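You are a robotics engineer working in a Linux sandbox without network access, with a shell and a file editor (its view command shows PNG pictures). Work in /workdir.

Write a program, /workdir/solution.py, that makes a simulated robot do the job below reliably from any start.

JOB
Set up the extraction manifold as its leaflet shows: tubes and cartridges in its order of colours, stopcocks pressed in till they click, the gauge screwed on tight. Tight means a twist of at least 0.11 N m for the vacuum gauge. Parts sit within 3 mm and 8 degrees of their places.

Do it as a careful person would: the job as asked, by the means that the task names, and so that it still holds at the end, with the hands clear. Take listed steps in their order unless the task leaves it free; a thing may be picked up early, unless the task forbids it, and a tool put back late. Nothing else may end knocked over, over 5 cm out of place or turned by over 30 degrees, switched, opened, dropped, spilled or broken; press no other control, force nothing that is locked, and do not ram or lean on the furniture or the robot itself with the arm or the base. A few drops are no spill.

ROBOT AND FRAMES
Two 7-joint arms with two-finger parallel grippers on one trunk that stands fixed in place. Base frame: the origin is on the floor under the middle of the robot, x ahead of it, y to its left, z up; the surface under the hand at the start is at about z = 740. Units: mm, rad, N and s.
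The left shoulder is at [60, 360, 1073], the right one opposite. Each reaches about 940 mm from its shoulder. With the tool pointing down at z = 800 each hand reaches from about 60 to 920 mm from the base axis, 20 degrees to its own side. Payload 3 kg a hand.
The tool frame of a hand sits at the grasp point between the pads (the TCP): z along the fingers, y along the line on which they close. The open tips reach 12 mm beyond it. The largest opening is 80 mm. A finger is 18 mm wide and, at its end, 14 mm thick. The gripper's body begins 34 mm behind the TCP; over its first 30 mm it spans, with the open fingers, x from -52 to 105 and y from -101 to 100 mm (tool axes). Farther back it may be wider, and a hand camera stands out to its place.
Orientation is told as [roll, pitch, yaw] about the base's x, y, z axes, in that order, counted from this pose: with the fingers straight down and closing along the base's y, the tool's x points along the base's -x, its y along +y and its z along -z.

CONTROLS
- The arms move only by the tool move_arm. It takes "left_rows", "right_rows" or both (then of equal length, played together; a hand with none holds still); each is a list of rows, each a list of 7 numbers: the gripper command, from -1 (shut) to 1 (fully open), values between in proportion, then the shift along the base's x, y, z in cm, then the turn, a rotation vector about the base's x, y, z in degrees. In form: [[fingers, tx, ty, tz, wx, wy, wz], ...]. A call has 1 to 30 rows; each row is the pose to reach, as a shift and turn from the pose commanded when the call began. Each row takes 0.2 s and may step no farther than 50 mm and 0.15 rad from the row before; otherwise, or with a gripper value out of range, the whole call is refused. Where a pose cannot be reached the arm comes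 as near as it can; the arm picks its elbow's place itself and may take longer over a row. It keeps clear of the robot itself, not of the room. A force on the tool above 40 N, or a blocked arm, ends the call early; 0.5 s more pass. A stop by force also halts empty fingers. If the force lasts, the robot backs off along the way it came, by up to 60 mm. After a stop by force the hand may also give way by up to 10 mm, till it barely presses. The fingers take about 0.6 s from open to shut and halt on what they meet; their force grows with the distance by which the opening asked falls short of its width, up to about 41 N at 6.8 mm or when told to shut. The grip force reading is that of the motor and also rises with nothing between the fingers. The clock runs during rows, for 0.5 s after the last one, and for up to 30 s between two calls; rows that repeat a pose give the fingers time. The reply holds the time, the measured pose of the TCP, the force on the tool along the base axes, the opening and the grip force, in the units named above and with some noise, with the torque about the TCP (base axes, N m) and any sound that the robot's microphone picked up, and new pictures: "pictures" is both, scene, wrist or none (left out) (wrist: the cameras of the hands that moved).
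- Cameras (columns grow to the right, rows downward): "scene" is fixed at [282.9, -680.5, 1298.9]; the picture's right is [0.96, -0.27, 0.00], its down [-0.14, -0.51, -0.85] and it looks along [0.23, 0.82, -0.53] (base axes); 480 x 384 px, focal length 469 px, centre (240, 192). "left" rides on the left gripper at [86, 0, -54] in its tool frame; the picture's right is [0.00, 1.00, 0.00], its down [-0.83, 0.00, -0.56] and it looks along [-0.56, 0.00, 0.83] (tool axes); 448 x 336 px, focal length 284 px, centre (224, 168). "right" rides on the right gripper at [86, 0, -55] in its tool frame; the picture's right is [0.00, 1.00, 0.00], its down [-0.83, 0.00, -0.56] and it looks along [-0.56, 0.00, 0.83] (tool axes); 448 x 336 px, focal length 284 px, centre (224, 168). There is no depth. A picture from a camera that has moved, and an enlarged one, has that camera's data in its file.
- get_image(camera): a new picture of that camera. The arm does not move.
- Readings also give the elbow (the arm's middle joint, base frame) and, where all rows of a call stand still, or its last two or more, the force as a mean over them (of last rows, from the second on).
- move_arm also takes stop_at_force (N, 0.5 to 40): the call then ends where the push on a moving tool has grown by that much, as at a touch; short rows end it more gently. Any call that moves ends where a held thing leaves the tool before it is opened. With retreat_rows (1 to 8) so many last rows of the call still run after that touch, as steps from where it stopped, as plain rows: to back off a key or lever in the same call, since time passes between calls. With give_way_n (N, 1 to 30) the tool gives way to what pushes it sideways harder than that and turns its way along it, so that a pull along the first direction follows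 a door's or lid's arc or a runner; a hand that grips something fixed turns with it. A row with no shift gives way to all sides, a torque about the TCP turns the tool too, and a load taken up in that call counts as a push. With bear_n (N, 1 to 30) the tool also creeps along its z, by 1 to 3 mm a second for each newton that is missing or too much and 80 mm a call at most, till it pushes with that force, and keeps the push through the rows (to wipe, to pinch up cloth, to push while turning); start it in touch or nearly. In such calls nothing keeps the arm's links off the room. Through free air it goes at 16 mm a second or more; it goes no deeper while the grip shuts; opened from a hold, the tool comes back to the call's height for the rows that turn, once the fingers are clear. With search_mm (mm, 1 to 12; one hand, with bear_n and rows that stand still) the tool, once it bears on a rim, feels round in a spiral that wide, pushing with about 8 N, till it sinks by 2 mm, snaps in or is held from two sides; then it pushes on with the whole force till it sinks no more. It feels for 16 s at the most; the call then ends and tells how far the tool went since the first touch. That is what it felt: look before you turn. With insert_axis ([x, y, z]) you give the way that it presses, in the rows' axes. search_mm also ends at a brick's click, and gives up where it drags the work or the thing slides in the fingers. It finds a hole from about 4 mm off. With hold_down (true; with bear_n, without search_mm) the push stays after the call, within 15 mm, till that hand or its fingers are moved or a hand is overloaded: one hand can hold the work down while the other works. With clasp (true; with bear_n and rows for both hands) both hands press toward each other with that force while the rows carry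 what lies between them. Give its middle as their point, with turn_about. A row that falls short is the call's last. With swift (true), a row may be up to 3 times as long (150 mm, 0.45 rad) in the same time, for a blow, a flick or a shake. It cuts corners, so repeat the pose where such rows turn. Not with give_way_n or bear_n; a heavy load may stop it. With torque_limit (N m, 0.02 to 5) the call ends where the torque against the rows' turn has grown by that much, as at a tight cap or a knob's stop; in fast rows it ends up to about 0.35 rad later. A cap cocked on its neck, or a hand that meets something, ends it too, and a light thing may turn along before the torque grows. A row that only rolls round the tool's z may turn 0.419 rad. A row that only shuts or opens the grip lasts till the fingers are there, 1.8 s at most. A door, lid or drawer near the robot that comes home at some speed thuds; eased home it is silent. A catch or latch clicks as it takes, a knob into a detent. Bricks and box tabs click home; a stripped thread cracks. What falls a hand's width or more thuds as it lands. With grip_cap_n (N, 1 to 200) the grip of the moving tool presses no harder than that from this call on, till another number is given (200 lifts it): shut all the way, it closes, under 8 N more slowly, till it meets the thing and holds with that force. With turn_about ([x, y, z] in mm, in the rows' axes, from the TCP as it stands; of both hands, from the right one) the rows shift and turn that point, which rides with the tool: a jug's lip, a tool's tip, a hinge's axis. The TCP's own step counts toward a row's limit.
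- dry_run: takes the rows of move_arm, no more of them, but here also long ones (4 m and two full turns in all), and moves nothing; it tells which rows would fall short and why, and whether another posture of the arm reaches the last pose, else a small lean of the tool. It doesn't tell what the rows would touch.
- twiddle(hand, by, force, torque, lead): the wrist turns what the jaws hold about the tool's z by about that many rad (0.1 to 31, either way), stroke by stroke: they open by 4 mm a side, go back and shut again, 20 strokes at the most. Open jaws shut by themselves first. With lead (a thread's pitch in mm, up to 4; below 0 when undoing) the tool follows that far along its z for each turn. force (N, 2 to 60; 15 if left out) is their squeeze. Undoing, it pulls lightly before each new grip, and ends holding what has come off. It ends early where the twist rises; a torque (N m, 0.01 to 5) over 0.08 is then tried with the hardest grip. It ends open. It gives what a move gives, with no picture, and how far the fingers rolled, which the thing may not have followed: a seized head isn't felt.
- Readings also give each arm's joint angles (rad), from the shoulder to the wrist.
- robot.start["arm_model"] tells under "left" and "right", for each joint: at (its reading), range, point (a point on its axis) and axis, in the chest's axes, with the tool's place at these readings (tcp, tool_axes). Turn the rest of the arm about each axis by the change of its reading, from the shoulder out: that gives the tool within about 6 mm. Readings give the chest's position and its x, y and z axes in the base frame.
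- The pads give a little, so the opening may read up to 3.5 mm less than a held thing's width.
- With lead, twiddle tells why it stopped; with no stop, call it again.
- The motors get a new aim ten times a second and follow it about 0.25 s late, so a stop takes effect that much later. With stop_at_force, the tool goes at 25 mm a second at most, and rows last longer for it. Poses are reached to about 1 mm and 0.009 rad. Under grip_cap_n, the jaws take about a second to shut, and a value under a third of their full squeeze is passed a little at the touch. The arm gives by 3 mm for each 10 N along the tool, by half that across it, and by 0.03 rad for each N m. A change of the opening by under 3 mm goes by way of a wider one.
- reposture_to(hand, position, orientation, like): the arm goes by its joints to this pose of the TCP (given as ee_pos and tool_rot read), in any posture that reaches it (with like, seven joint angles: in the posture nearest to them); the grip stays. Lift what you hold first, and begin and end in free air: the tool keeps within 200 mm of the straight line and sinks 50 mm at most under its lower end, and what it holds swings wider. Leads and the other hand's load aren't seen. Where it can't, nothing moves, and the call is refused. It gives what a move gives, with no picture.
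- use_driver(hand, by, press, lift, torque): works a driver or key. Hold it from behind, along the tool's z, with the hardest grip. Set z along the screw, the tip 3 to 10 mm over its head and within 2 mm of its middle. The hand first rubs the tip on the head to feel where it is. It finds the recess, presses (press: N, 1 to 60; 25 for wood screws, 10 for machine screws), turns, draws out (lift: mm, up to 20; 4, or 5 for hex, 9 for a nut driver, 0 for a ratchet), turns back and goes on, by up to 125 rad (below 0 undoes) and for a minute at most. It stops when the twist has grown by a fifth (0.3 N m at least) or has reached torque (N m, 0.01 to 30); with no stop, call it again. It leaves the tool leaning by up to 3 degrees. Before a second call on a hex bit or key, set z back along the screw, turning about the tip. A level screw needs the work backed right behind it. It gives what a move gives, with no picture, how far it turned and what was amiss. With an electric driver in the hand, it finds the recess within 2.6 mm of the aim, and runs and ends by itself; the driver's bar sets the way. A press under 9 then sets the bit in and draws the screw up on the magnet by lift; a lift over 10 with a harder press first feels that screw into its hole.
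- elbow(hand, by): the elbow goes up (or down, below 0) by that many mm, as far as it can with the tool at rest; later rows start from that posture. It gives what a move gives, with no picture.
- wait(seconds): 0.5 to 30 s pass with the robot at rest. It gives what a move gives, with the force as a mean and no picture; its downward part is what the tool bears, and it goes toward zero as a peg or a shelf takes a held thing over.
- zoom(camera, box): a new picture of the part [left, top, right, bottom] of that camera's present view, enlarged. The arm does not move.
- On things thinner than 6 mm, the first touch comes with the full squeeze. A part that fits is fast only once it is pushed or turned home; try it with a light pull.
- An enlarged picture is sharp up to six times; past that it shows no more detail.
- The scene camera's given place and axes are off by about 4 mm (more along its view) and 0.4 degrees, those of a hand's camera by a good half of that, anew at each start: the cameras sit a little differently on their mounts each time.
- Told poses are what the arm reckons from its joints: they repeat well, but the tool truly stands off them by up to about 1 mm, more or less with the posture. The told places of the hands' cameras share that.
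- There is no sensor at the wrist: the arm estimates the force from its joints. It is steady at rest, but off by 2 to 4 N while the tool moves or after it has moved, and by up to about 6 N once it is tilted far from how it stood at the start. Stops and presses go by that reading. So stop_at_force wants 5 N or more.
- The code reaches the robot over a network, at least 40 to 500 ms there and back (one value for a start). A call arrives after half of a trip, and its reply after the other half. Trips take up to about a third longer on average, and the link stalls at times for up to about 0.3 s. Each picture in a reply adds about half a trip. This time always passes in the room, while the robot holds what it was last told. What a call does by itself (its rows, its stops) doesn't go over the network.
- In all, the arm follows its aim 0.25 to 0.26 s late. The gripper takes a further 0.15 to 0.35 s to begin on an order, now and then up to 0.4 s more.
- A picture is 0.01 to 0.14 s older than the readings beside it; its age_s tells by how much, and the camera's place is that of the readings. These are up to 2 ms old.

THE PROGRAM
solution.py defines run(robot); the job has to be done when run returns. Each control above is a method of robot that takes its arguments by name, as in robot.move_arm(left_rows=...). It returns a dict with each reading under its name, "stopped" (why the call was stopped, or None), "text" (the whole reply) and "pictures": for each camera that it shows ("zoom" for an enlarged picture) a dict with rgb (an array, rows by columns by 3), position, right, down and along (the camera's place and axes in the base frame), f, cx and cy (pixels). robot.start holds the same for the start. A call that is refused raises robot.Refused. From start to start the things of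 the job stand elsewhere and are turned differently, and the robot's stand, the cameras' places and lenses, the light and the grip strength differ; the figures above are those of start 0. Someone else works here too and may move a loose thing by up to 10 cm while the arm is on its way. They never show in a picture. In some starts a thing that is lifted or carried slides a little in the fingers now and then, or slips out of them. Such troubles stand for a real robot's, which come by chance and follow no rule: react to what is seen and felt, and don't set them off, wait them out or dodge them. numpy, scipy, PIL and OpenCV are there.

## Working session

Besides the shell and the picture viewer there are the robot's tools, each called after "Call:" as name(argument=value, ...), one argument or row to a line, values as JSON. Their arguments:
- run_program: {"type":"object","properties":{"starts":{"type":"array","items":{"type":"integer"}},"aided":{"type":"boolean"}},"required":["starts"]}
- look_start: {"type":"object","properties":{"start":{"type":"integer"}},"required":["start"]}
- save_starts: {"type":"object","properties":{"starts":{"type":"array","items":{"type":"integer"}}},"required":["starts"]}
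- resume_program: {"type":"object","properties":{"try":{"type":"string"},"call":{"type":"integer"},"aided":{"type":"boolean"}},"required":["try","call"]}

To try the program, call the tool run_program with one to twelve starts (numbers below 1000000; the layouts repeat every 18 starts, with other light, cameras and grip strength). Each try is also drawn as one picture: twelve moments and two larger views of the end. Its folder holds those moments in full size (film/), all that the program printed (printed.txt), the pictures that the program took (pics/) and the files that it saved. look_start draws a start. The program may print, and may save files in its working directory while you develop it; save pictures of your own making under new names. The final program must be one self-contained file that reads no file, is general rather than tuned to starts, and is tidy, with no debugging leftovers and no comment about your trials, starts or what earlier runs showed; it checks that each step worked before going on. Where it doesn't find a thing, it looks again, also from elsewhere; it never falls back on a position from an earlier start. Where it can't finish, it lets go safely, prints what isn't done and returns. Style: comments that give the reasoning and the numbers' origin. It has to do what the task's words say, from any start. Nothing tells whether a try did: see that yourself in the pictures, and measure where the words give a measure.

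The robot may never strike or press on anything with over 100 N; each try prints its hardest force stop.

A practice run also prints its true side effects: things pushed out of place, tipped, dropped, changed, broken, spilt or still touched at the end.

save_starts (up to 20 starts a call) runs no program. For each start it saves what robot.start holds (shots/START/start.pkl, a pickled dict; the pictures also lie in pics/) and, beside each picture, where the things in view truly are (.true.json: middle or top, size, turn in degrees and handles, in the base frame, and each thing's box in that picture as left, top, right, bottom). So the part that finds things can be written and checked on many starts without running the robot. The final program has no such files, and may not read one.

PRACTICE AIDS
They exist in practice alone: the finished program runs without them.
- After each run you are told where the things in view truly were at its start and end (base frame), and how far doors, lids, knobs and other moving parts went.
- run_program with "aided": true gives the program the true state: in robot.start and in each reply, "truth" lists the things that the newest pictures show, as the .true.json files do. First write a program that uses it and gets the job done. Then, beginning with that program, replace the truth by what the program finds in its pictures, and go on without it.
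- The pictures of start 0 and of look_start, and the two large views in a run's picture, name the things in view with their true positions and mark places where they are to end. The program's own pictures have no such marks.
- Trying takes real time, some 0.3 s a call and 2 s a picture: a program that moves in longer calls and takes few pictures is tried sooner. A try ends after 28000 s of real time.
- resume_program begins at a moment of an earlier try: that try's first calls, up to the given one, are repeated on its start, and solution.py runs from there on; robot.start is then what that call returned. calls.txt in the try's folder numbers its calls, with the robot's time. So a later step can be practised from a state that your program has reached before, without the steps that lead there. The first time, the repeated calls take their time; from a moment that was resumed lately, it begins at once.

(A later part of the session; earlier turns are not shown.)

```bash
cd /workdir && cat src/g_eyes.py src/h_hands.py
```

```text
# --------------------------------------------------------------------------------------------------
# Finding things and measuring them
# --------------------------------------------------------------------------------------------------

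# How far a guess may be off, along and about x, y and z: on known level ground, and on any other.
LEVEL, UNEVEN = (5, 5, 0.3, 0.1, 0.1, 3), (5, 5, 3, 1.5, 1.5, 3)
SEEN = 0.25             # a thing that is there has steps under 0.3 to 0.9 of its edges, bare ground under 0.1
# The yaws at which a larger thing is looked for, and a score between those of true and of false finds.
SEARCHES = {'tank': (range(-30, 31, 5), 0.35), 'lid': (range(0, 180, 5), 0.55),
            'carrier': (range(0, 180, 5), 0.45), 'gauge': ((0,), 0.75)}
# Places to look down on, in the tray's frame. The first two see nearly all of the bench; the others
# see what the tank and the racks hide from those, and the edges.
LOOKOUTS = [(-60, -300, 0), (60, 40, 0), (110, -230, 0), (-170, -90, 0), (-130, 200, 0), (-60, -500, 0), (0, -150, 0)]


def around(point, reach):
    return point + reach * np.array(list(itertools.product((-1, 1), (-1, 1), (0,))))


class Eyes:
    def __init__(self, bench, mover):
        self.bench, self.mover = bench, mover

    def survey(self):
        """Finds the tray, the tank, the leaflet with its colours, and as many of the parts as can be seen."""
        bench = self.bench
        for ahead in (520, 640, 420):
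            if self.overview(ahead):
                break
        else:
            raise Trouble('the tray with the tank is not to be seen')
        bench.home = bench.tank.T
        self.read_leaflet()
        self.sort_tubes()
        self.look_for(bench.parts)

    def overview(self, ahead):
        """Both cameras look straight down from half a metre over the table, side by side."""
        bench, arms, pictures = self.bench, self.mover.arms, []
        for arm in arms:
            self.mover.go(arm, pose((ahead, 40 + 240 * arm.side, 1260), axes(-Z, Y)) @ inverse(MOUNT), 80)
            pictures.append(arm.picture())
            arm.calibrate([arm.lens, pictures[-1]])
        views = [arm.view(picture) for arm, picture in zip(arms, pictures)]
        guesses = [pose((ahead + 80, 80, TABLE + TRAY_DEPTH), about(Z, yaw)) for yaw in range(-30, 31, 3)]
        score, guess = search(TRAY, guesses, views, (250, 300), 7)[0]
        if score < 0.3:
            return False
        bench.tray.T = fit(TRAY, guess, views, 10, LEVEL)[0]
        for thing in (bench.lid, bench.carrier, bench.gauge):
            self.spot(thing, views, carry(bench.tray.T, (-40, 0, 0)), (300, 450))
        # The cartridge block and the lid are white, which tells each camera's colour cast.
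        whites = carry(bench.tray.T, [(-35 + x, -261 + y, 30) for x in (-12, 0, 12) for y in (-42, 0, 42)])
        if bench.lid.T is not None:
            whites = np.r_[whites, carry(bench.lid.T, [(x, y, 17.5) for x in (-30, 30) for y in (-80, -50, 50, 80)])]
        for arm, view in zip(arms, views):
            if view.shows(whites).any():
                arm.white = np.median(sample(view.rgb, view.pixels(whites[view.shows(whites)])), 0)
        bench.tank.T = bench.tray.T
        return self.measure(bench.tank, [arm.view(picture) for arm, picture in zip(arms, pictures)])

    def read_leaflet(self):
        bench = self.bench
        for aside in (0, -90, 90):
            # It leans behind the tray, and is looked at nearly square on.
            arm = self.mover.vantage(carry(bench.tray.T, (215, aside, 105)), 460, unit((0.75, 0, -0.65)))
            view = arm.look()
            guesses = [bench.tray.T @ pose((190, 0, -TRAY_DEPTH), about(Z, yaw)) for yaw in range(-20, 21, 2)]
            score, guess = search(LEAFLET, guesses, [view], (110, 300), 5)[0]
            if score < 0.3:
                continue
            bench.leaflet.T = fit(LEAFLET, guess, [view], 8, LEVEL)[0]
            drawn, paper = [carry(bench.leaflet.T, tube) for tube in DRAWN_TUBES], carry(bench.leaflet.T, BARE_PAPER)
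            view = arm.look(np.concatenate([around(point, 30) for point in (*drawn[0], *drawn[-1], *paper)]))
            bench.order = colour_order([view.at(tube) - np.median(view.at(paper), 0) for tube in drawn])
            if bench.order:
                return
        raise Trouble("the leaflet's colours cannot be read")

    def sort_tubes(self):
        """Tells the tubes in their rack apart by their labels, seen from above and in front."""
        bench = self.bench
        feet = carry(bench.tray.T, RACK_PLACES)
        for back in (120, 220, 170):
            view = self.mover.vantage(feet.mean(0) - back * X, 400).look()
            labels = [foot + 8 * unit((view.eye - foot) * (1, 1, 0)) + np.arange(60, 92, 4)[:, None] * Z for foot in feet]
            order = colour_order([view.at(label) for label in labels])
            if order:
                for tube in bench.tubes:
                    tube.T = pose(feet[order.index(tube.colour)], bench.tray.T[:3, :3])
                return
        raise Trouble('the four tubes are not in their rack')

    def look_for(self, things):
        """Looks round until the place of each is known: first where one was last, then everywhere."""
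        points = [thing.last for thing in things if thing.T is None and thing.last is not None]
        for point in (*points, *carry(self.bench.tray.T, LOOKOUTS)):
            if any(thing.T is None for thing in things):
                self.scan(self.mover.vantage(np.r_[point[:2], self.bench.ground(point)[0]], 400))

    def find(self, *things):
        self.look_for(things)
        for thing in things:
            if thing.T is None:
                raise Trouble(f'the {thing.name} is nowhere to be seen')

    def scan(self, arm):
        """Looks from where this camera is for every part whose place is not known."""
        bench, view = self.bench, arm.look()
        for thing in (bench.tank, bench.lid, bench.carrier, bench.gauge):
            if thing.T is None and not thing.placed:
                self.spot(thing, [view], view.point(view.centre, TABLE + TRAY_DEPTH), 250)
        # Stopcocks come last: by then the ends of the cartridges, which are beige too, are accounted for.
        for alike in (*([part] for part in bench.cartridges + bench.tubes), bench.stopcocks):
            missing = [part for part in alike if part.T is None and not part.placed]
            for point in self.suspects(missing[0], view) if missing else ():
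                known = [solid for part in bench.parts for solid in part.solids()]
                if missing and all(solid.distance(point) > 6 for solid in known):
                    if self.locate(missing[0], arm.look(around(point, 55 if missing[0].colour else 30)), point):
                        missing.pop(0)

    def spot(self, thing, views, middle, span):
        """Searches wide pictures for one of the larger things."""
        yaws, least = SEARCHES[thing.kind]
        guesses = [pose(middle, self.bench.tray.T[:3, :3] @ about(Z, yaw)) for yaw in yaws]
        score, guess = search(thing.shape, guesses, views, span, 5)[0]
        if score > least:
            guess[2, 3] = self.bench.ground(guess[:3, 3])[0]
            thing.T = guess
            if not self.measure(thing, views):
                thing.T = None

    def suspects(self, part, view):
        """The places in a wide picture that have the part's colour and, roughly, its outline."""
        bench = self.bench
        points = spots(view, part.colour or part.kind, TABLE + 12, bench.room().solids)
        within = np.abs(carry(inverse(bench.tray.T), points) - (-30, -50, 0))
        for point in points[(within[:, 0] < 330) & (within[:, 1] < 560)][:12]:      # the tray and 170 mm round it
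            point[2] = bench.ground(point)[0]
            if search(part.shape, lying_poses(part, point), [view], 16, 2.7)[0][0] > 0.2:
                yield point + 7 * Z

    def locate(self, part, view, point):
        """Fits a lying part, whichever way it lies, in an enlarged picture of this point."""
        hits = search(part.shape, lying_poses(part, np.r_[point[:2], self.bench.ground(point)[0]]), [view], 18, 2, 40)
        rivals = hits[:1] + [hit for hit in hits if angle(hit[1][:3, 2], hits[0][1][:3, 2]) > 40][:1]
        fits = [(score, *self.settle(part, guess, [view])) for score, guess in rivals]
        _, T, share = max(fits, key=lambda hit: hit[0] + hit[2])
        part.T = T if share > SEEN + 0.05 else None
        return part.T is not None

    def settle(self, thing, guess, views):
        """Fits a thing near a guess. Its height and slope are left free if it reaches onto the tray's rim."""
        bench = self.bench
        sunk = thing.placed and thing.kind in ('carrier', 'tube')           # those show through the glass
        screens = bench.room([thing, bench.tank] if sunk else [thing]).solids
        level = thing.placed or bench.ground(carry(guess, thing.skin))[1].min() > 5
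        if angle(guess[:3, 2], Z) < 25:
            return fit(thing.shape, guess, views, 4, LEVEL if level else UNEVEN, screens=screens)
        spread = (4, 4, 0.5, 5, 1, 6) if level else (4, 4, 3, 20, 10, 6)
        return fit(thing.shape, guess, views, 3, spread, axes(Z, guess[:3, 2]), screens, thing.core)

    def measure(self, thing, views):
        """Fits a thing anew, within some 8 mm of where it was. Returns whether it is there."""
        turns = (0,) if thing.upright and thing.kind in ('tube', 'cartridge', 'gauge') else (-2, -1, 0, 1, 2)
        guesses = [nudged(thing.T, np.r_[0, 0, 0, 0, 0, turn * (6 if thing.slender else 3)], thing.middle) for turn in turns]
        T, share = self.settle(thing, search(thing.shape, guesses, views, 8, 2)[0][1], views)
        if share > SEEN:
            thing.T = T
        return share > SEEN

    def inspect(self, thing, arm=None):
        """Measures a thing from where this arm is, and failing that, from above and then from in front."""
        if arm and self.measure(thing, [arm.look(thing.points(12))]):
            return
        for way in (unit((0.6, 0, -0.8)), -Z) if thing.slender and thing.upright else (-Z, unit((0.4, 0, -0.9))):
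            arm = self.mover.vantage(thing.middle, 200 if thing.slender else 320, way)
            if self.measure(thing, [arm.look(thing.points(12))]):
                return
        thing.lose()
        raise Trouble(f'the {thing.name} is not where it should be')

    def measure_grip(self, arm):
        """Fits the held thing in the hand, where it lies square between the pads but may have slid."""
        thing = arm.load
        view, basis = arm.look(thing.points(6)), axes(thing.T[:3, 2], np.cross(arm.tool[:3, 1], thing.T[:3, 2]))
        fits = []
        for reach, slide, swing in ((2, 1, 2), (7, 4, 8)):
            spread = (slide, 0.4, slide, 0.7, swing, 15 if thing.kind == 'stopcock' else 0.7)
            fits.append(fit(thing.shape, thing.T, [view], reach, spread, basis, (), carry(inverse(arm.grip), 3.35 * Z), 4))
        # The far-reaching fit may be drawn to edges behind the thing, so it counts only if it is clearly better.
        T, share = fits[fits[1][1] > fits[0][1] + 0.08]
        if share > SEEN:
            thing.T, arm.grip = T, inverse(arm.tool) @ T


# --------------------------------------------------------------------------------------------------
# Single acts: picking a thing up, putting it into its place, laying it elsewhere
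# --------------------------------------------------------------------------------------------------

# Where a thing is tried, in mm from its aim, until it goes in. Every hole and rim of the kit takes a
# thing that is 2 mm off, so tries that lie 3 mm apart leave nothing out.
PROBES = [0 * X, 0 * X] + [3 * about(Z, turn) @ X for turn in (0, 180, 60, 240, 120, 300)] + [
    5.2 * about(Z, turn) @ X for turn in range(30, 360, 60)]


class Seat:
    """The poses in which a thing may be put. `entry` tells how far over them it can first meet a rim,
    and `end` to where it is lowered: under them, if it is to bear."""

    def __init__(self, poses_, entry, end=-3.0, force=8.0):
        self.poses, self.entry, self.end, self.force = np.reshape(poses_, (-1, 4, 4)), entry, end, force
        self.sunk = entry > 100         # in the tank, which the relief takes for solid


class Plan:
    def __init__(self, cost=np.inf, arm=None, grasp=None, place=None):
        self.cost, self.arm, self.grasp, self.place = cost, arm, grasp, place


def way_out(thing, grip):
    """How the opened hand leaves a thing before it rises, in the tool frame.

    A cartridge's flange is wider than the opened pads, so they first back off it sideways.
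    """
    axis = grip[:3, 2]
    return -26 * unit(Z - axis * axis[2]) * (thing.kind == 'cartridge')


class Hands:
    def __init__(self, bench, mover, eyes):
        self.bench, self.mover, self.eyes = bench, mover, eyes
        self.seed = 0                   # of the random grasps; a new one after each trouble

    def plan(self, thing, grasps, seat=None, arm=None, room=None):
        """The best arm, grasp and pose on the seat. If an arm is given, it is over the thing already."""
        room, best = room or self.bench.room([thing]), Plan()
        grasps = roomy(room, grasps)[:80]
        for hand in [arm] if arm else self.mover.arms:
            costs = grasps.costs + strain(hand, grasps.tools, room)
            if arm:
                costs += [arm.off(pose(arm.tool[:3, 3], tool[:3, :3])) / 30 for tool in grasps.tools]
            for k in np.argsort(costs)[:30]:
                if costs[k] > best.cost - 0.2 or costs[k] == np.inf:
                    break
                extra, place = self.best_place(hand, thing, grasps[k:k + 1], seat, room) if seat else (0, None)
                if costs[k] + extra < best.cost:
                    best = Plan(costs[k] + extra, hand, grasps[k:k + 1], place)
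        return best

    def best_place(self, arm, thing, grasp, seat, room):
        """The cost of the easiest of the seat's poses for a thing so held, and that pose."""
        grip, tips = grasp.grips[0], finger_skin(grasp.shut[0] + 6)
        tools, out = seat.poses @ inverse(grip), way_out(thing, grip)
        free = room.relief(4).rise(tools, np.r_[HAND, HAND + out]) < 0
        if not seat.sunk:
            free &= room.relief(1.5).rise(tools, np.r_[tips, tips + out / 2, tips + out]) < 0
        if not free.any():
            return np.inf, None
        costs = strain(arm, tools[free], room)
        if out.any():
            costs = np.maximum(costs, strain(arm, tools[free] @ pose(out), room))
        if not seat.sunk:
            costs += 2 * (room.relief(5).rise(tools[free], np.r_[tips, tips + out]) > 0)
        return costs.min(), seat.poses[free][costs.argmin()]

    def pick(self, thing, offer, seat=None, squeeze=200):
        """Picks a thing up by one of the grasps that `offer` gives. Returns the arm and the pose on the seat."""
        plan = self.plan(thing, offer(), seat)
        if not plan.arm:
            raise Trouble(f'no hand has room to take the {thing.name}')
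        arm = plan.arm
        self.mover.travel(arm, shifted(plan.grasp.tools[0], (60 if thing.slender else 90) * Z), plan.grasp.widths[0])
        # Someone may have moved it while the hand was on its way.
        if not self.eyes.measure(thing, [arm.look(thing.points(12))]):
            self.eyes.inspect(thing)
        plan = self.plan(thing, offer(), seat, arm)
        if not plan.arm:
            raise Trouble(f'the {arm.name} hand has no room to take the {thing.name}')
        tool = plan.grasp.tools[0]
        self.mover.travel(arm, shifted(tool, 40 * Z), plan.grasp.widths[0])
        if arm.move(shifted(tool, 24 * Z), step=9) or arm.move(tool, step=4, stop_at_force=9):
            arm.move(shifted(arm.tool, 45 * Z), step=15)
            self.eyes.inspect(thing)
            raise Trouble(f'the fingers met something on their way down to the {thing.name}')
        arm.move(tool, opening=0, hold=3, grip_cap_n=squeeze)
        if arm.gap < plan.grasp.shut[0] - 5:            # the pads give by up to 3.5 mm
            arm.move(arm.tool, shifted(arm.tool, 45 * Z), step=15, opening=plan.grasp.shut[0] + 4)
            self.eyes.inspect(thing)
            raise Trouble(f'the fingers missed the {thing.name}')
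        arm.load, arm.source, arm.snapped = thing, arm.tool, False
        if arm.gap < plan.grasp.shut[0] + 3:            # the pads have squared and centred it
            arm.grip = shifted(plan.grasp.grips[0], carry(inverse(arm.tool), tool[:3, 3]) * (1, 0, 1))
        else:
            arm.grip = inverse(arm.tool) @ thing.T
        if arm.move(shifted(arm.tool, (25 if thing.kind == 'tank' else 45) * Z), step=12):
            raise Trouble(f'the {thing.name} did not come up')
        return arm, plan.place

    def lower(self, arm, place, force, step):
        """Lowers the held thing toward a pose until it bears with that force."""
        return arm.move(place @ inverse(arm.grip), step=step, stop_at_force=force)

    def insert(self, arm, place, seat):
        """Brings the held thing to its pose on the seat, feeling about for the way in where it meets a rim."""
        thing, height = arm.load, seat.entry + 3
        self.eyes.measure_grip(arm)
        self.mover.travel(arm, shifted(place, (seat.entry + 14) * Z) @ inverse(arm.grip))
        for count, aside in enumerate(PROBES):
            if count in (0, 1, 4, 8):       # it may have slid on the way, or from being pressed on a rim
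                self.eyes.measure_grip(arm)
            arm.move(shifted(place, aside + height * Z) @ inverse(arm.grip), step=8, hold=1)
            self.lower(arm, shifted(place, aside + seat.end * Z), seat.force, 3.5 if seat.sunk else 1.5)
            short = (thing.T - place)[2, 3]
            if short < min((seat.entry + max(seat.end, 0)) / 2, 12):        # more than half way in
                return
            height = short + 5
            arm.move(shifted(arm.tool, 5 * Z))
        raise Trouble(f'the {thing.name} does not go in')

    def let_go(self, arm, rise=60, back_off=False):
        """Opens by 3 mm a side and leaves the thing where it is."""
        thing, arm.load = arm.load, None
        arm.move(arm.tool, opening=max(arm.gap, thing.slender * 15) + 7, hold=2)
        away = arm.tool @ pose(way_out(thing, arm.grip) * back_off)
        arm.move(away, shifted(away, 20 * Z), step=10)
        arm.move(shifted(away, rise * Z))

    def put(self, arm, place, seat, rise=60):
        """Inserts the held thing, lets go of it, and looks whether it has stayed."""
        thing = arm.load
        self.insert(arm, place, seat)
        self.let_go(arm, rise, True)
        self.check(thing, place, arm)

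    def check(self, thing, place, arm=None):
        """Its hole centres a part that went in, so it is either within 4 mm or quite somewhere else."""
        thing.T, thing.placed = place, True
        self.eyes.inspect(thing, arm)
        if np.linalg.norm((thing.T - place)[:3, 3]) > 4:
            self.eyes.inspect(thing)
        if np.linalg.norm((thing.T - place)[:3, 3]) > 4:
            thing.placed = False
            raise Trouble(f'the {thing.name} is off its place')

    def set_down(self, arm, place, force=8):
        self.mover.travel(arm, shifted(place, 14 * Z) @ inverse(arm.grip))
        self.lower(arm, place, force, 3)
        self.let_go(arm)

    def handling(self, part, to_stand=False):
        """The grasps on a loose part as it lies or stands now."""
        if part.kind == 'gauge':
            return top_grasps(part, 33 * Z, 40, range(0, 360, 15), (0, -15, 15, -30, 30))
        return side_grasps(part, to_stand, self.seed)

    def clear_spot(self, arm):
        """Where to lay the held part, and turned how, for a hand to take it with ease, now and at the end."""
        bench, part = self.bench, arm.load
        room = bench.room([part], finished=True)
        # The tray, less its margins, and the table for 180 mm on either side of it.
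        grid = np.stack(np.meshgrid(np.arange(-160, 81, 20), np.arange(-540, 521, 20), [0]), -1).reshape(-1, 3)
        places = carry(bench.tray.T, grid)
        places[:, 2], rims = bench.ground(places)
        # Half a cartridge is 40 mm: so much and more is kept from the rim and from all other things.
        places = places[(rims > 45) & (Relief([solid.grown(60) for solid in room.solids], 0).under(places) == 0)]
        lowest = min(part.points()[:, 2].min(), carry(arm.tool, finger_skin(arm.gap))[:, 2].min())
        later = self.handling(part, True)
        later = inverse(later.grips[later.costs.argmin()])
        places = places[np.argsort(np.linalg.norm(places - part.middle, axis=1))]
        for lot in np.split(places, range(60, len(places), 60)):            # the nearest first
            drops = np.reshape([nudged(part.T, np.r_[(place - part.middle)[:2], place[2] + 1 - lowest, 0, 0, yaw], part.middle)
                                for place in lot for yaw in range(0, 360, 30)], (-1, 4, 4))
            for tool in (inverse(arm.grip), later):
                drops = drops[room.relief(15, 2).rise(drops @ tool, HAND) < 0]
            costs = (strain(arm, drops @ inverse(arm.grip), room)
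                     + np.min([strain(hand, drops @ later, room) for hand in self.mover.arms], 0)
                     + np.linalg.norm(drops[:, :3, 3] - part.middle, axis=1) / 150)
            if (costs < 6).any():
                return drops[costs.argmin()]
        raise Trouble(f'there is no clear spot for the {part.name}')

    def shift(self, part):
        """Lays a part down elsewhere, and finds how it lies there."""
        arm, _ = self.pick(part, lambda: self.handling(part))
        self.set_down(arm, self.clear_spot(arm))
        point = part.middle
        if part.slender:            # it has rolled or swung as the pads let go
            arm = self.mover.vantage(point, 220)
            if not self.eyes.locate(part, arm.look(around(point, 60)), point):
                part.last = point
                raise Trouble(f'the {part.name} did not stay where it was laid')

    def recover(self):
        """After a trouble: what a hand holds goes back to where it was taken, and the hands come up."""
        self.seed += 1
        for arm in self.mover.arms:
            if arm not in self.mover.parked:
                try:
                    arm.move(shifted(arm.tool, 40 * Z), step=15)
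                    if arm.load:
                        self.set_down(arm, shifted(arm.source, Z) @ arm.grip)
                except Trouble as trouble:
                    print(f'Then {trouble}.')
```

```bash
cd /workdir && cat src/i_job.py; cat devlog.py; cat build.sh
```

```text
# --------------------------------------------------------------------------------------------------
# The job, in the leaflet's order
# --------------------------------------------------------------------------------------------------

TRIES = 5               # of each step
# Costs of plans. A plain grasp with room to spare costs 2; one with only 1.5 mm beside the fingers, 5 more.
EASY, SHIFTING = 6.0, 4.0


class Job:
    def __init__(self, robot):
        self.robot, self.bench = robot, Bench()
        self.mover = Mover(robot, self.bench)
        self.eyes = Eyes(self.bench, self.mover)
        self.hands = Hands(self.bench, self.mover, self.eyes)
        self.tight = False

    def attempt(self, step, *arguments):
        for _ in range(TRIES):
            try:
                return step(*arguments)
            except (Trouble, self.robot.Refused) as trouble:
                print(f'Trouble: {trouble}.')
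                self.hands.recover()
        raise Trouble(f'it went wrong {TRIES} times over')

    def do(self):
        bench = self.bench
        self.eyes.survey()
        self.attempt(self.sink_carrier)
        for colour, y in zip(bench.order, PLACES):
            self.attempt(self.stand_tube, next(tube for tube in bench.tubes if tube.colour == colour), y)
        self.clear_round_tank()
        self.attempt(self.close_lid)
        # The inner ports come first, while the hand can still get at them past the outer ones.
        inner_first = sorted(zip(bench.order, PLACES), key=lambda pair: abs(pair[1]))
        stopcocks = [self.attempt(self.press_stopcock, y) for _, y in inner_first]
        for (colour, _), stopcock in zip(inner_first, stopcocks):
            self.attempt(self.plug_cartridge, next(part for part in bench.cartridges if part.colour == colour), stopcock)
        self.attempt(self.set_gauge)
        self.attempt(self.tighten_gauge)

    def sink_carrier(self):
        """It is held by its 14 mm post, and stands 11 mm up in the tank."""
        carrier, tank = self.bench.carrier, self.bench.tank
        self.eyes.find(carrier)
        self.eyes.inspect(tank)
        seat = Seat(spun(tank.T @ pose(11 * Z), 180), TANK_TOP - 11)
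        arm, place = self.hands.pick(carrier, lambda: top_grasps(carrier, 108 * Z, 14, (90, 270), (0, -8, 8)), seat)
        self.hands.put(arm, place, seat, 110)

    def stand_tube(self, tube, y):
        """Only when they close across the tank do the fingers pass its rim. They let go 3 mm short."""
        carrier = self.bench.carrier
        self.eyes.find(tube)
        y *= np.sign(carrier.T[:3, 1] @ self.bench.tank.T[:3, 1])
        seat = Seat(spun(carrier.T @ pose((0, y, 3.6)), 180), TANK_TOP - 14.6, 3)
        arm, place = self.hands.pick(tube, lambda: top_grasps(tube, 99 * Z, 16, (90, 270), (0, -8, 8, -15, 15)), seat, 20)
        self.hands.put(arm, place, seat)

    def shift_cost(self, part, room=None):
        return self.hands.plan(part, self.hands.handling(part), room=room).cost

    def access(self, part, room):
        """The cost of getting at a lying part in this room, at once or by shifting it first."""
        direct = self.hands.plan(part, self.hands.handling(part, True), room=room).cost
        return direct if direct < EASY else min(direct, self.shift_cost(part, room) + SHIFTING)

    def clear_round_tank(self):
        """Shifts the parts that could not be got at once the manifold is built up.

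        The hand is too bulky to reach down right beside the tank. For parts that lie there the tank
        is set aside for a while, which is possible only as long as its wall can be gripped.
        """
        bench = self.bench
        self.eyes.look_for(bench.parts)
        contents, loose = [bench.tank, bench.carrier, *bench.tubes], [bench.lid, *bench.scattered()]
        later, now, bare = bench.room(loose, True), bench.room(loose), bench.room(loose + contents)
        hemmed, trapped = [], False
        for part in bench.scattered():
            cost = self.access(part, later)
            if cost > EASY + SHIFTING and cost > self.access(part, bare) + 2:
                hemmed.append(part)
                trapped |= self.shift_cost(part, now) > max(EASY, self.shift_cost(part, bare) + 2)
        within = {part: inverse(bench.tank.T) @ part.T for part in contents[1:]}
        if trapped:
            self.attempt(self.move_tank, within, [part.middle for part in hemmed])
        try:
            for part in hemmed:
                self.attempt(self.free, part)
        finally:
            if trapped:
                self.attempt(self.move_tank, within, [])

    def move_tank(self, within, away_from):
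        """Carries the tank by its front wall: well away from these points or, with none, back home.

        `within` gives the poses, in the tank, of the parts that ride along.
        """
        bench, tank = self.bench, self.bench.tank
        self.eyes.find(tank)
        for part in within:
            part.T = None
        if away_from:
            grid = itertools.product(range(-140, 61, 10), range(-100, 231, 10))
            places = np.array([bench.tray.T @ pose((x, y, 0)) for x, y in grid])
            costs = -np.min([np.minimum(np.linalg.norm(places[:, :3, 3] - point, axis=1), 300) for point in away_from], 0)
        else:
            places = np.array([bench.home @ pose((x, y, 0)) for x, y in itertools.product(range(-25, 26, 5), repeat=2)])
            costs = 0
        costs = costs + np.linalg.norm(places[:, :3, 3] - bench.home[:3, 3], axis=1) / 2
        free = bench.room([tank]).relief(12, -1).rise(places, tank.skin) < 0
        if not free.any():
            raise Trouble('there is no room for the tank')
        seat = Seat(places[free][costs[free].argsort()[:10]], TANK_TOP)
        arm, place = self.hands.pick(tank, lambda: top_grasps(tank, (-40.5, 0, 118), 8, (90, 270), (0, -8, 8)), seat)
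        # Its 18 N make it hang 4 degrees askew in the pads, which the hand makes up for.
        arm.grip = inverse(arm.tool) @ nudged(tank.T, np.r_[0, 0, 0, 4 * tank.T[:3, 1]], arm.tool[:3, 3])
        self.hands.set_down(arm, shifted(place, -3 * Z), 14)
        tank.T = place
        self.eyes.inspect(tank)
        for part, T in within.items():
            part.T = tank.T @ T

    def free(self, part):
        """Shifts a part to a clear spot, and before it those of its neighbours that are in the way."""
        bench = self.bench
        self.eyes.find(part)
        for _ in range(3):
            near = [other for other in bench.scattered() if other is not part and np.linalg.norm(other.middle - part.middle) < 130]
            cost = self.shift_cost(part)
            if cost < EASY or not near or cost < self.shift_cost(part, bench.room([part, *near])) + 2:
                break
            self.hands.shift(min(near, key=lambda other: self.shift_cost(other)
                                 + min(self.shift_cost(part, bench.room([part, other])), 20)
                                 + np.linalg.norm(other.middle - part.middle) / 50))
        self.hands.shift(part)

    def fetch(self, parts, seat):
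        """Picks up the handiest of these lying parts so that it can be stood on the seat."""
        hands = self.hands
        costs = [hands.plan(part, hands.handling(part, True), seat).cost for part in parts]
        part = parts[int(np.argmin(costs))]
        if min(costs) > EASY + 2:
            shifts = [self.shift_cost(part) for part in parts]
            if min(costs) == np.inf or min(costs) > min(shifts) + SHIFTING:
                part = parts[int(np.argmin(shifts))]
                self.free(part)
        return hands.pick(part, lambda: hands.handling(part, True), seat)

    def close_lid(self):
        """Its plug goes 5 mm into the tank."""
        lid, tank = self.bench.lid, self.bench.tank
        self.eyes.find(lid)
        seat = Seat(spun(tank.T @ pose((TANK_TOP - 5.3) * Z), 180), 5.3, force=10)
        arm, place = self.hands.pick(lid, lambda: top_grasps(lid, 34 * Z, 14, (0, 180), (0, -8, 8, -15, 15)), seat)
        self.hands.insert(arm, place, seat)
        self.hands.let_go(arm)
        self.hands.check(lid, place)

    def port(self, y):
        """Where a stopcock sits at this y of the tank, with its handle to the front as the leaflet shows."""
        lid, front = self.bench.lid.T, self.bench.tank.T[:3, 0]
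        return lid @ pose(R=about(Z, 0 if lid[:3, 0] @ front > 0 else 180)) @ pose((0, y, 17.5), about(Z, 180))

    def press_stopcock(self, y):
        """Stands a stopcock loosely in an outer port, takes it anew from above, and presses it home.

        Once it has clicked it no longer turns, and the way it lay decides where its handle points in
        the first grasp. Let go 4 mm short, it drops into the port without a click.
        """
        bench, hands = self.bench, self.hands
        loose = [part for part in bench.stopcocks if not part.placed]
        self.eyes.look_for(loose)
        loose = [part for part in loose if part.T is not None]
        if not loose:
            raise Trouble('no loose stopcock is to be seen')
        stopcock = next((part for part in loose if part.upright), None)
        if not stopcock:
            outer = [self.port(end) for end in ((y,) if abs(y) == PLACES[0] else (PLACES[0], PLACES[-1]))]
            seat = Seat([spun(port, 15) for port in outer], 8.6, 4, 6)
            arm, place = self.fetch(loose, seat)
            stopcock = arm.load
            hands.insert(arm, place, seat)
            hands.let_go(arm)
            stopcock.T = shifted(place, Z)
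        seat = Seat(self.port(y), 8.6, force=12)
        arm, place = hands.pick(stopcock, lambda: top_grasps(stopcock, 24 * Z, 14, (90, 270), (0, -8, 8)), seat)
        hands.insert(arm, place, seat)
        if not arm.snapped:
            hands.lower(arm, shifted(stopcock.T, -6 * Z), 20, 1.5)
        if not arm.snapped:
            raise Trouble('the stopcock did not click')
        hands.let_go(arm)
        hands.check(stopcock, place, arm)
        return stopcock

    def plug_cartridge(self, cartridge, stopcock):
        self.eyes.find(cartridge)
        seat = Seat(spun(stopcock.T @ pose(25.2 * Z), 15), 8.3, force=10)
        arm, place = self.fetch([cartridge], seat)
        self.hands.put(arm, place, seat)

    def gauge_tool(self, yaw):
        """The tool over the gauge, its camera away from the tank, turned from there by this yaw."""
        return self.bench.gauge.T @ pose(34 * Z) @ pose(R=self.bench.gauge.T[:3, :3].T @ self.bench.tank.T[:3, :3]
                                                        @ about(Z, 90 + yaw) @ DOWN)

    def set_gauge(self):
        """Its neck drops 6 mm over the valve's stud before the thread takes."""
        gauge = self.bench.gauge
        self.eyes.find(gauge)
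        seat = Seat(spun(self.bench.tank.T @ pose((0, -143, 76)), 15), 6)
        arm, place = self.fetch([gauge], seat)
        self.hands.put(arm, place, seat)

    def tighten_gauge(self):
        """Turns it 40 degrees at a time, which is all that the hand can swing beside the tank.

        The thread is 4 turns long. The pads slip at 0.3 N m, so 0.2 leaves a margin on either side.
        """
        gauge, room = self.bench.gauge, self.bench.room([self.bench.gauge])
        ends = np.array([self.gauge_tool(20), self.gauge_tool(-20)])
        arm = min(self.mover.arms, key=lambda hand: strain(hand, ends, room).sum())
        self.mover.travel(arm, shifted(ends[0], 50 * Z), 50)
        if arm.move(ends[0], step=5, stop_at_force=10):
            raise Trouble('the fingers met something on their way down to the gauge')
        stops = 0
        for stroke in range(60):
            arm.move(shifted(ends[0], -min(stroke / 9, 4) * Z), opening=48)
            arm.note(self.robot.twiddle(hand=arm.name, by=0.7, force=15, torque=0.2, lead=1))
            stops = stops + 1 if 'rose to the torque' in (arm.reply['stopped'] or '') else 0
            if stops == 2:          # a second stroke confirms that it was the gauge that resisted
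                break
        arm.move(shifted(arm.tool, 60 * Z), step=15, opening=50)
        self.tight = stops == 2
        if not self.tight:
            raise Trouble('the gauge does not come tight')

    def undone(self):
        return [part.name for part in self.bench.parts if not part.placed] + ['tightening the gauge'] * (not self.tight)

    def withdraw(self):
        for arm in self.mover.arms:
            try:
                if arm.load:
                    self.hands.let_go(arm)
                self.mover.park(arm)
            except (Trouble, self.robot.Refused) as trouble:
                print(f'Trouble: {trouble}.')


def run(robot):
    job = Job(robot)
    try:
        job.do()
    except (Trouble, robot.Refused) as trouble:
        print(f'Stopping: {trouble}.')
    job.withdraw()
    print(f'Not done: {", ".join(job.undone())}.' if job.undone() else 'The manifold is set up.')


# ---- development only ----
import pickle as _pickle, time as _time, base64 as _b64, traceback as _tb
np.set_printoptions(suppress=True, precision=2, linewidth=220)
class D: calls=0; last=0; t=0; truth=[]; pics=0; state=None; skip=(); t0=_time.process_time(); out=None; bench=None
def log(*a):
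    if D.out is None: D.out=open('log.txt','w')
    print(f'[{D.calls} {D.t:.0f}s]',*a,file=D.out,flush=True)
def keep(name, *things): _pickle.dump(things, open(name + '.pkl', 'wb'))
def vdump(v): return dict(rgb=v.rgb, f=v.f, cx=v.centre[0], cy=v.centre[1], camera=v.camera, clear=v.clear)
def extra(r): return [l[:150] for l in r['text'].split('\n') if l and not l.startswith(('left', 'right', 'chest', 'time', 'picture', 'zoom'))]
def say(a, what=''):
    log(f"{what} {a.name} p{a.tool[:3,3].round(1)} z{a.tool[:3,2].round(2)} F{a.reply[a.name+'_contact_force']} gap {a.gap} gf {a.reply[a.name+'_grasp_force']}")
class Spy:
    def __init__(s,r): s.r=r; s.start=r.start; s.Refused=r.Refused
    def __getattr__(s,n):
        def f(*a,**k):
            r=getattr(s.r,n)(*a,**k); D.calls+=1
            if n!='zoom': D.last=D.calls
            if n in('zoom','get_image'): D.pics+=1
            D.t=r.get('time',D.t); D.truth=r.get('truth') or D.truth
            if n not in('zoom','get_image') and extra(r): log('     !',n,extra(r))
            return r
        return f
_C={'stopcock':(5,0,8),'cartridge':(0,0,29.5),'tank':(0,-29,66),'lid':(0,0,21.5),'carrier':(0,0,56),'gauge':(0,0,16),'tube':(0,0,50)}
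def vs(thing,T=None):
    T=thing.T if T is None else T
    if T is None: return 'None'
    c=carry(T,_C[thing.kind]); key={'tube':'collection'}.get(thing.kind,thing.kind); L=[t for t in D.truth if key in t['name']]
    s=f'at {c.round(0)} tilt {angle(T[:3,2],Z):.0f}'
    if L:
        t=min(L,key=lambda t:np.linalg.norm(t['centre']-c)); s+=f" ERR {(c-t['centre']).round(1)} ttilt {t['tilt']}"
        if thing.kind in('tank','lid','carrier'): s+=f" dyaw {wrapped(heading(T[:3,1])-t['yaw'],180):.1f}"
    return s
def wrap(cls,name):
    def deco(g):
        f=getattr(cls,name); setattr(cls,name,lambda self,*a,**k:g(f,self,*a,**k))
    return deco
_fit=fit; _shares=[]
def fit(*a,**k):
    T,q=_fit(*a,**k); _shares.append(round(q,2)); return T,q
def _views(tag,thing,views,T0):
    keep(f'v{D.calls:04d}_{tag}',thing.kind,thing.colour,T0,thing.T,[vdump(v) for v in views],[(a.white,a.tool,a.grip) for a in D.arms],[(s.T,s.half,s.round) for s in D.bench.room([thing]).solids])
@wrap(Eyes,'measure')
def _(f,self,thing,views):
    T0=thing.T; _shares.clear(); r=f(self,thing,views); _views('measure',thing,views,T0)
    log(f'  measure {thing.name} {_shares} moved {(thing.T-T0)[:3,3].round(1)} {np.degrees(rotvec(thing.T[:3,:3]@T0[:3,:3].T)).round(0)}',vs(thing)); return r
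@wrap(Eyes,'locate')
def _(f,self,thing,view,point):
    _shares.clear(); r=f(self,thing,view,point); _views('locate',thing,[view],pose(point)); log(f'  locate {thing.name} {_shares} p {point.round(0)}',vs(thing)); return r
@wrap(Eyes,'measure_grip')
def _(f,self,arm):
    th=arm.load; T0=th.T; _shares.clear(); look=arm.look; V=[]
    arm.look=lambda *a:(V.append(look(*a)),V[-1])[1]
    f(self,arm); del arm.look; _views('grip',th,V,T0); R=arm.tool[:3,:3].T
    log(f'  grip {th.name} {_shares} slid {(R@(carry(th.T,th.core)-carry(T0,th.core))).round(1)} {np.degrees(R@rotvec(th.T[:3,:3]@T0[:3,:3].T)).round(0)}',vs(th))
@wrap(Hands,'plan')
def _(f,self,thing,grasps,seat=None,arm=None,room=None):
    p=f(self,thing,grasps,seat,arm,room)
    if arm and p.arm: g=p.grasp; log(f'  grasp {thing.name} {arm.name} cost {p.cost:.1f} toolz {g.tools[0][:3,2].round(2)} w {g.widths[0]:.0f} axis {g.grips[0][:3,2].round(2)} at {g.grips[0][:3,3].round(1)}')
    return p
@wrap(Hands,'pick')
def _(f,self,thing,*a):
    log('PICK',thing.name); r=f(self,thing,*a); say(r[0],'  holds'); return r
@wrap(Hands,'lower')
def _(f,self,arm,place,force,step):
    th=arm.load; r=f(self,arm,place,force,step); say(arm,f'  lower {th.name} off {(th.T-place)[:3,3].round(1)}'); return r
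@wrap(Hands,'shift')
def _(f,self,part):
    log('SHIFT',part.name); return f(self,part)
@wrap(Arm,'swing')
def _(f,self,*a):
    log('  swing',self.name); return f(self,*a)
@wrap(Hands,'recover')
def _(f,self):
    log('TROUBLE',_tb.format_exc().strip().split('\n')[-1]); return f(self)
def _things(b): return [b.tray,b.leaflet,b.tank,*b.parts]
@wrap(Job,'attempt')
def _(f,self,step,*a):
    b=self.bench; name=step.__name__; key=(name,)+tuple(getattr(x,'colour',x) for x in a if not isinstance(x,(dict,list)))
    if name in D.skip: return None
    if name not in('move_tank','free'):
        if key in self.done: return None if self.done[key] is None else b.parts[self.done[key]]
        keep(f'state{D.last:04d}',dict(things=[(t.T,t.last,t.placed) for t in _things(b)],order=b.order,home=b.home,seed=self.hands.seed,done=self.done,
            arms=[(x.mount,x.white,x.opening,x in self.mover.parked) for x in self.mover.arms],calls=D.last))
    log('STEP',*key,f'state{D.last} cpu {_time.process_time()-D.t0:.0f} pics {D.pics}')
    r=f(self,step,*a)
    if name not in('move_tank','free'): self.done[key]=None if r is None else b.parts.index(r)
    return r
@wrap(Job,'clear_round_tank')
def _(f,self):
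    if not self.bench.lid.placed and 'cleared' not in self.done: f(self); self.done['cleared']=None
@wrap(Job,'__init__')
def _(f,self,robot):
    if D.state:
        r=robot.get_image(camera='left'); robot.start=dict(robot.start,pictures={'left':r['pictures']['left'],'right':robot.get_image(camera='right')['pictures']['right']})
    f(self,robot); self.done={}; D.bench=self.bench; D.arms=self.mover.arms
    if D.state:
        s=_pickle.loads(_b64.b64decode(D.state))[0]; b=self.bench
        for t,x in zip(_things(b),s['things']): t.T,t.last,t.placed=x
        b.order,b.home,self.hands.seed,self.done=s['order'],s['home'],s['seed'],s['done']; D.calls+=s['calls']
        for a,x in zip(self.mover.arms,s['arms']):
            a.mount,a.white,a.opening=x[:3]
            if x[3]: self.mover.parked.add(a)
        self.eyes.survey=lambda:None
_run=run
def run(robot):
    try: _run(Spy(robot))
    except Exception: log(_tb.format_exc()); print(_tb.format_exc()[-700:])
    print(f'robot {D.t:.0f}s cpu {_time.process_time()-D.t0:.0f}s calls {D.calls} pics {D.pics}')
#!/bin/bash
# build.sh: clean program. build.sh dev [state.pkl|-] ['extra python']: with logging, optionally resuming from a saved state
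cd /workdir
cat src/*.py > solution.py
if [ -n "$1" ]; then
  cat devlog.py >> solution.py
  if [ -n "$2" ] && [ "$2" != "-" ]; then echo "D.state='$(base64 -w0 $2)'" >> solution.py; fi
  if [ -n "$3" ]; then if [ -f "$3" ]; then cat "$3" >> solution.py; else echo "$3" >> solution.py; fi; fi
fi
python -c "import ast;ast.parse(open('solution.py').read())" && wc -l solution.py
```

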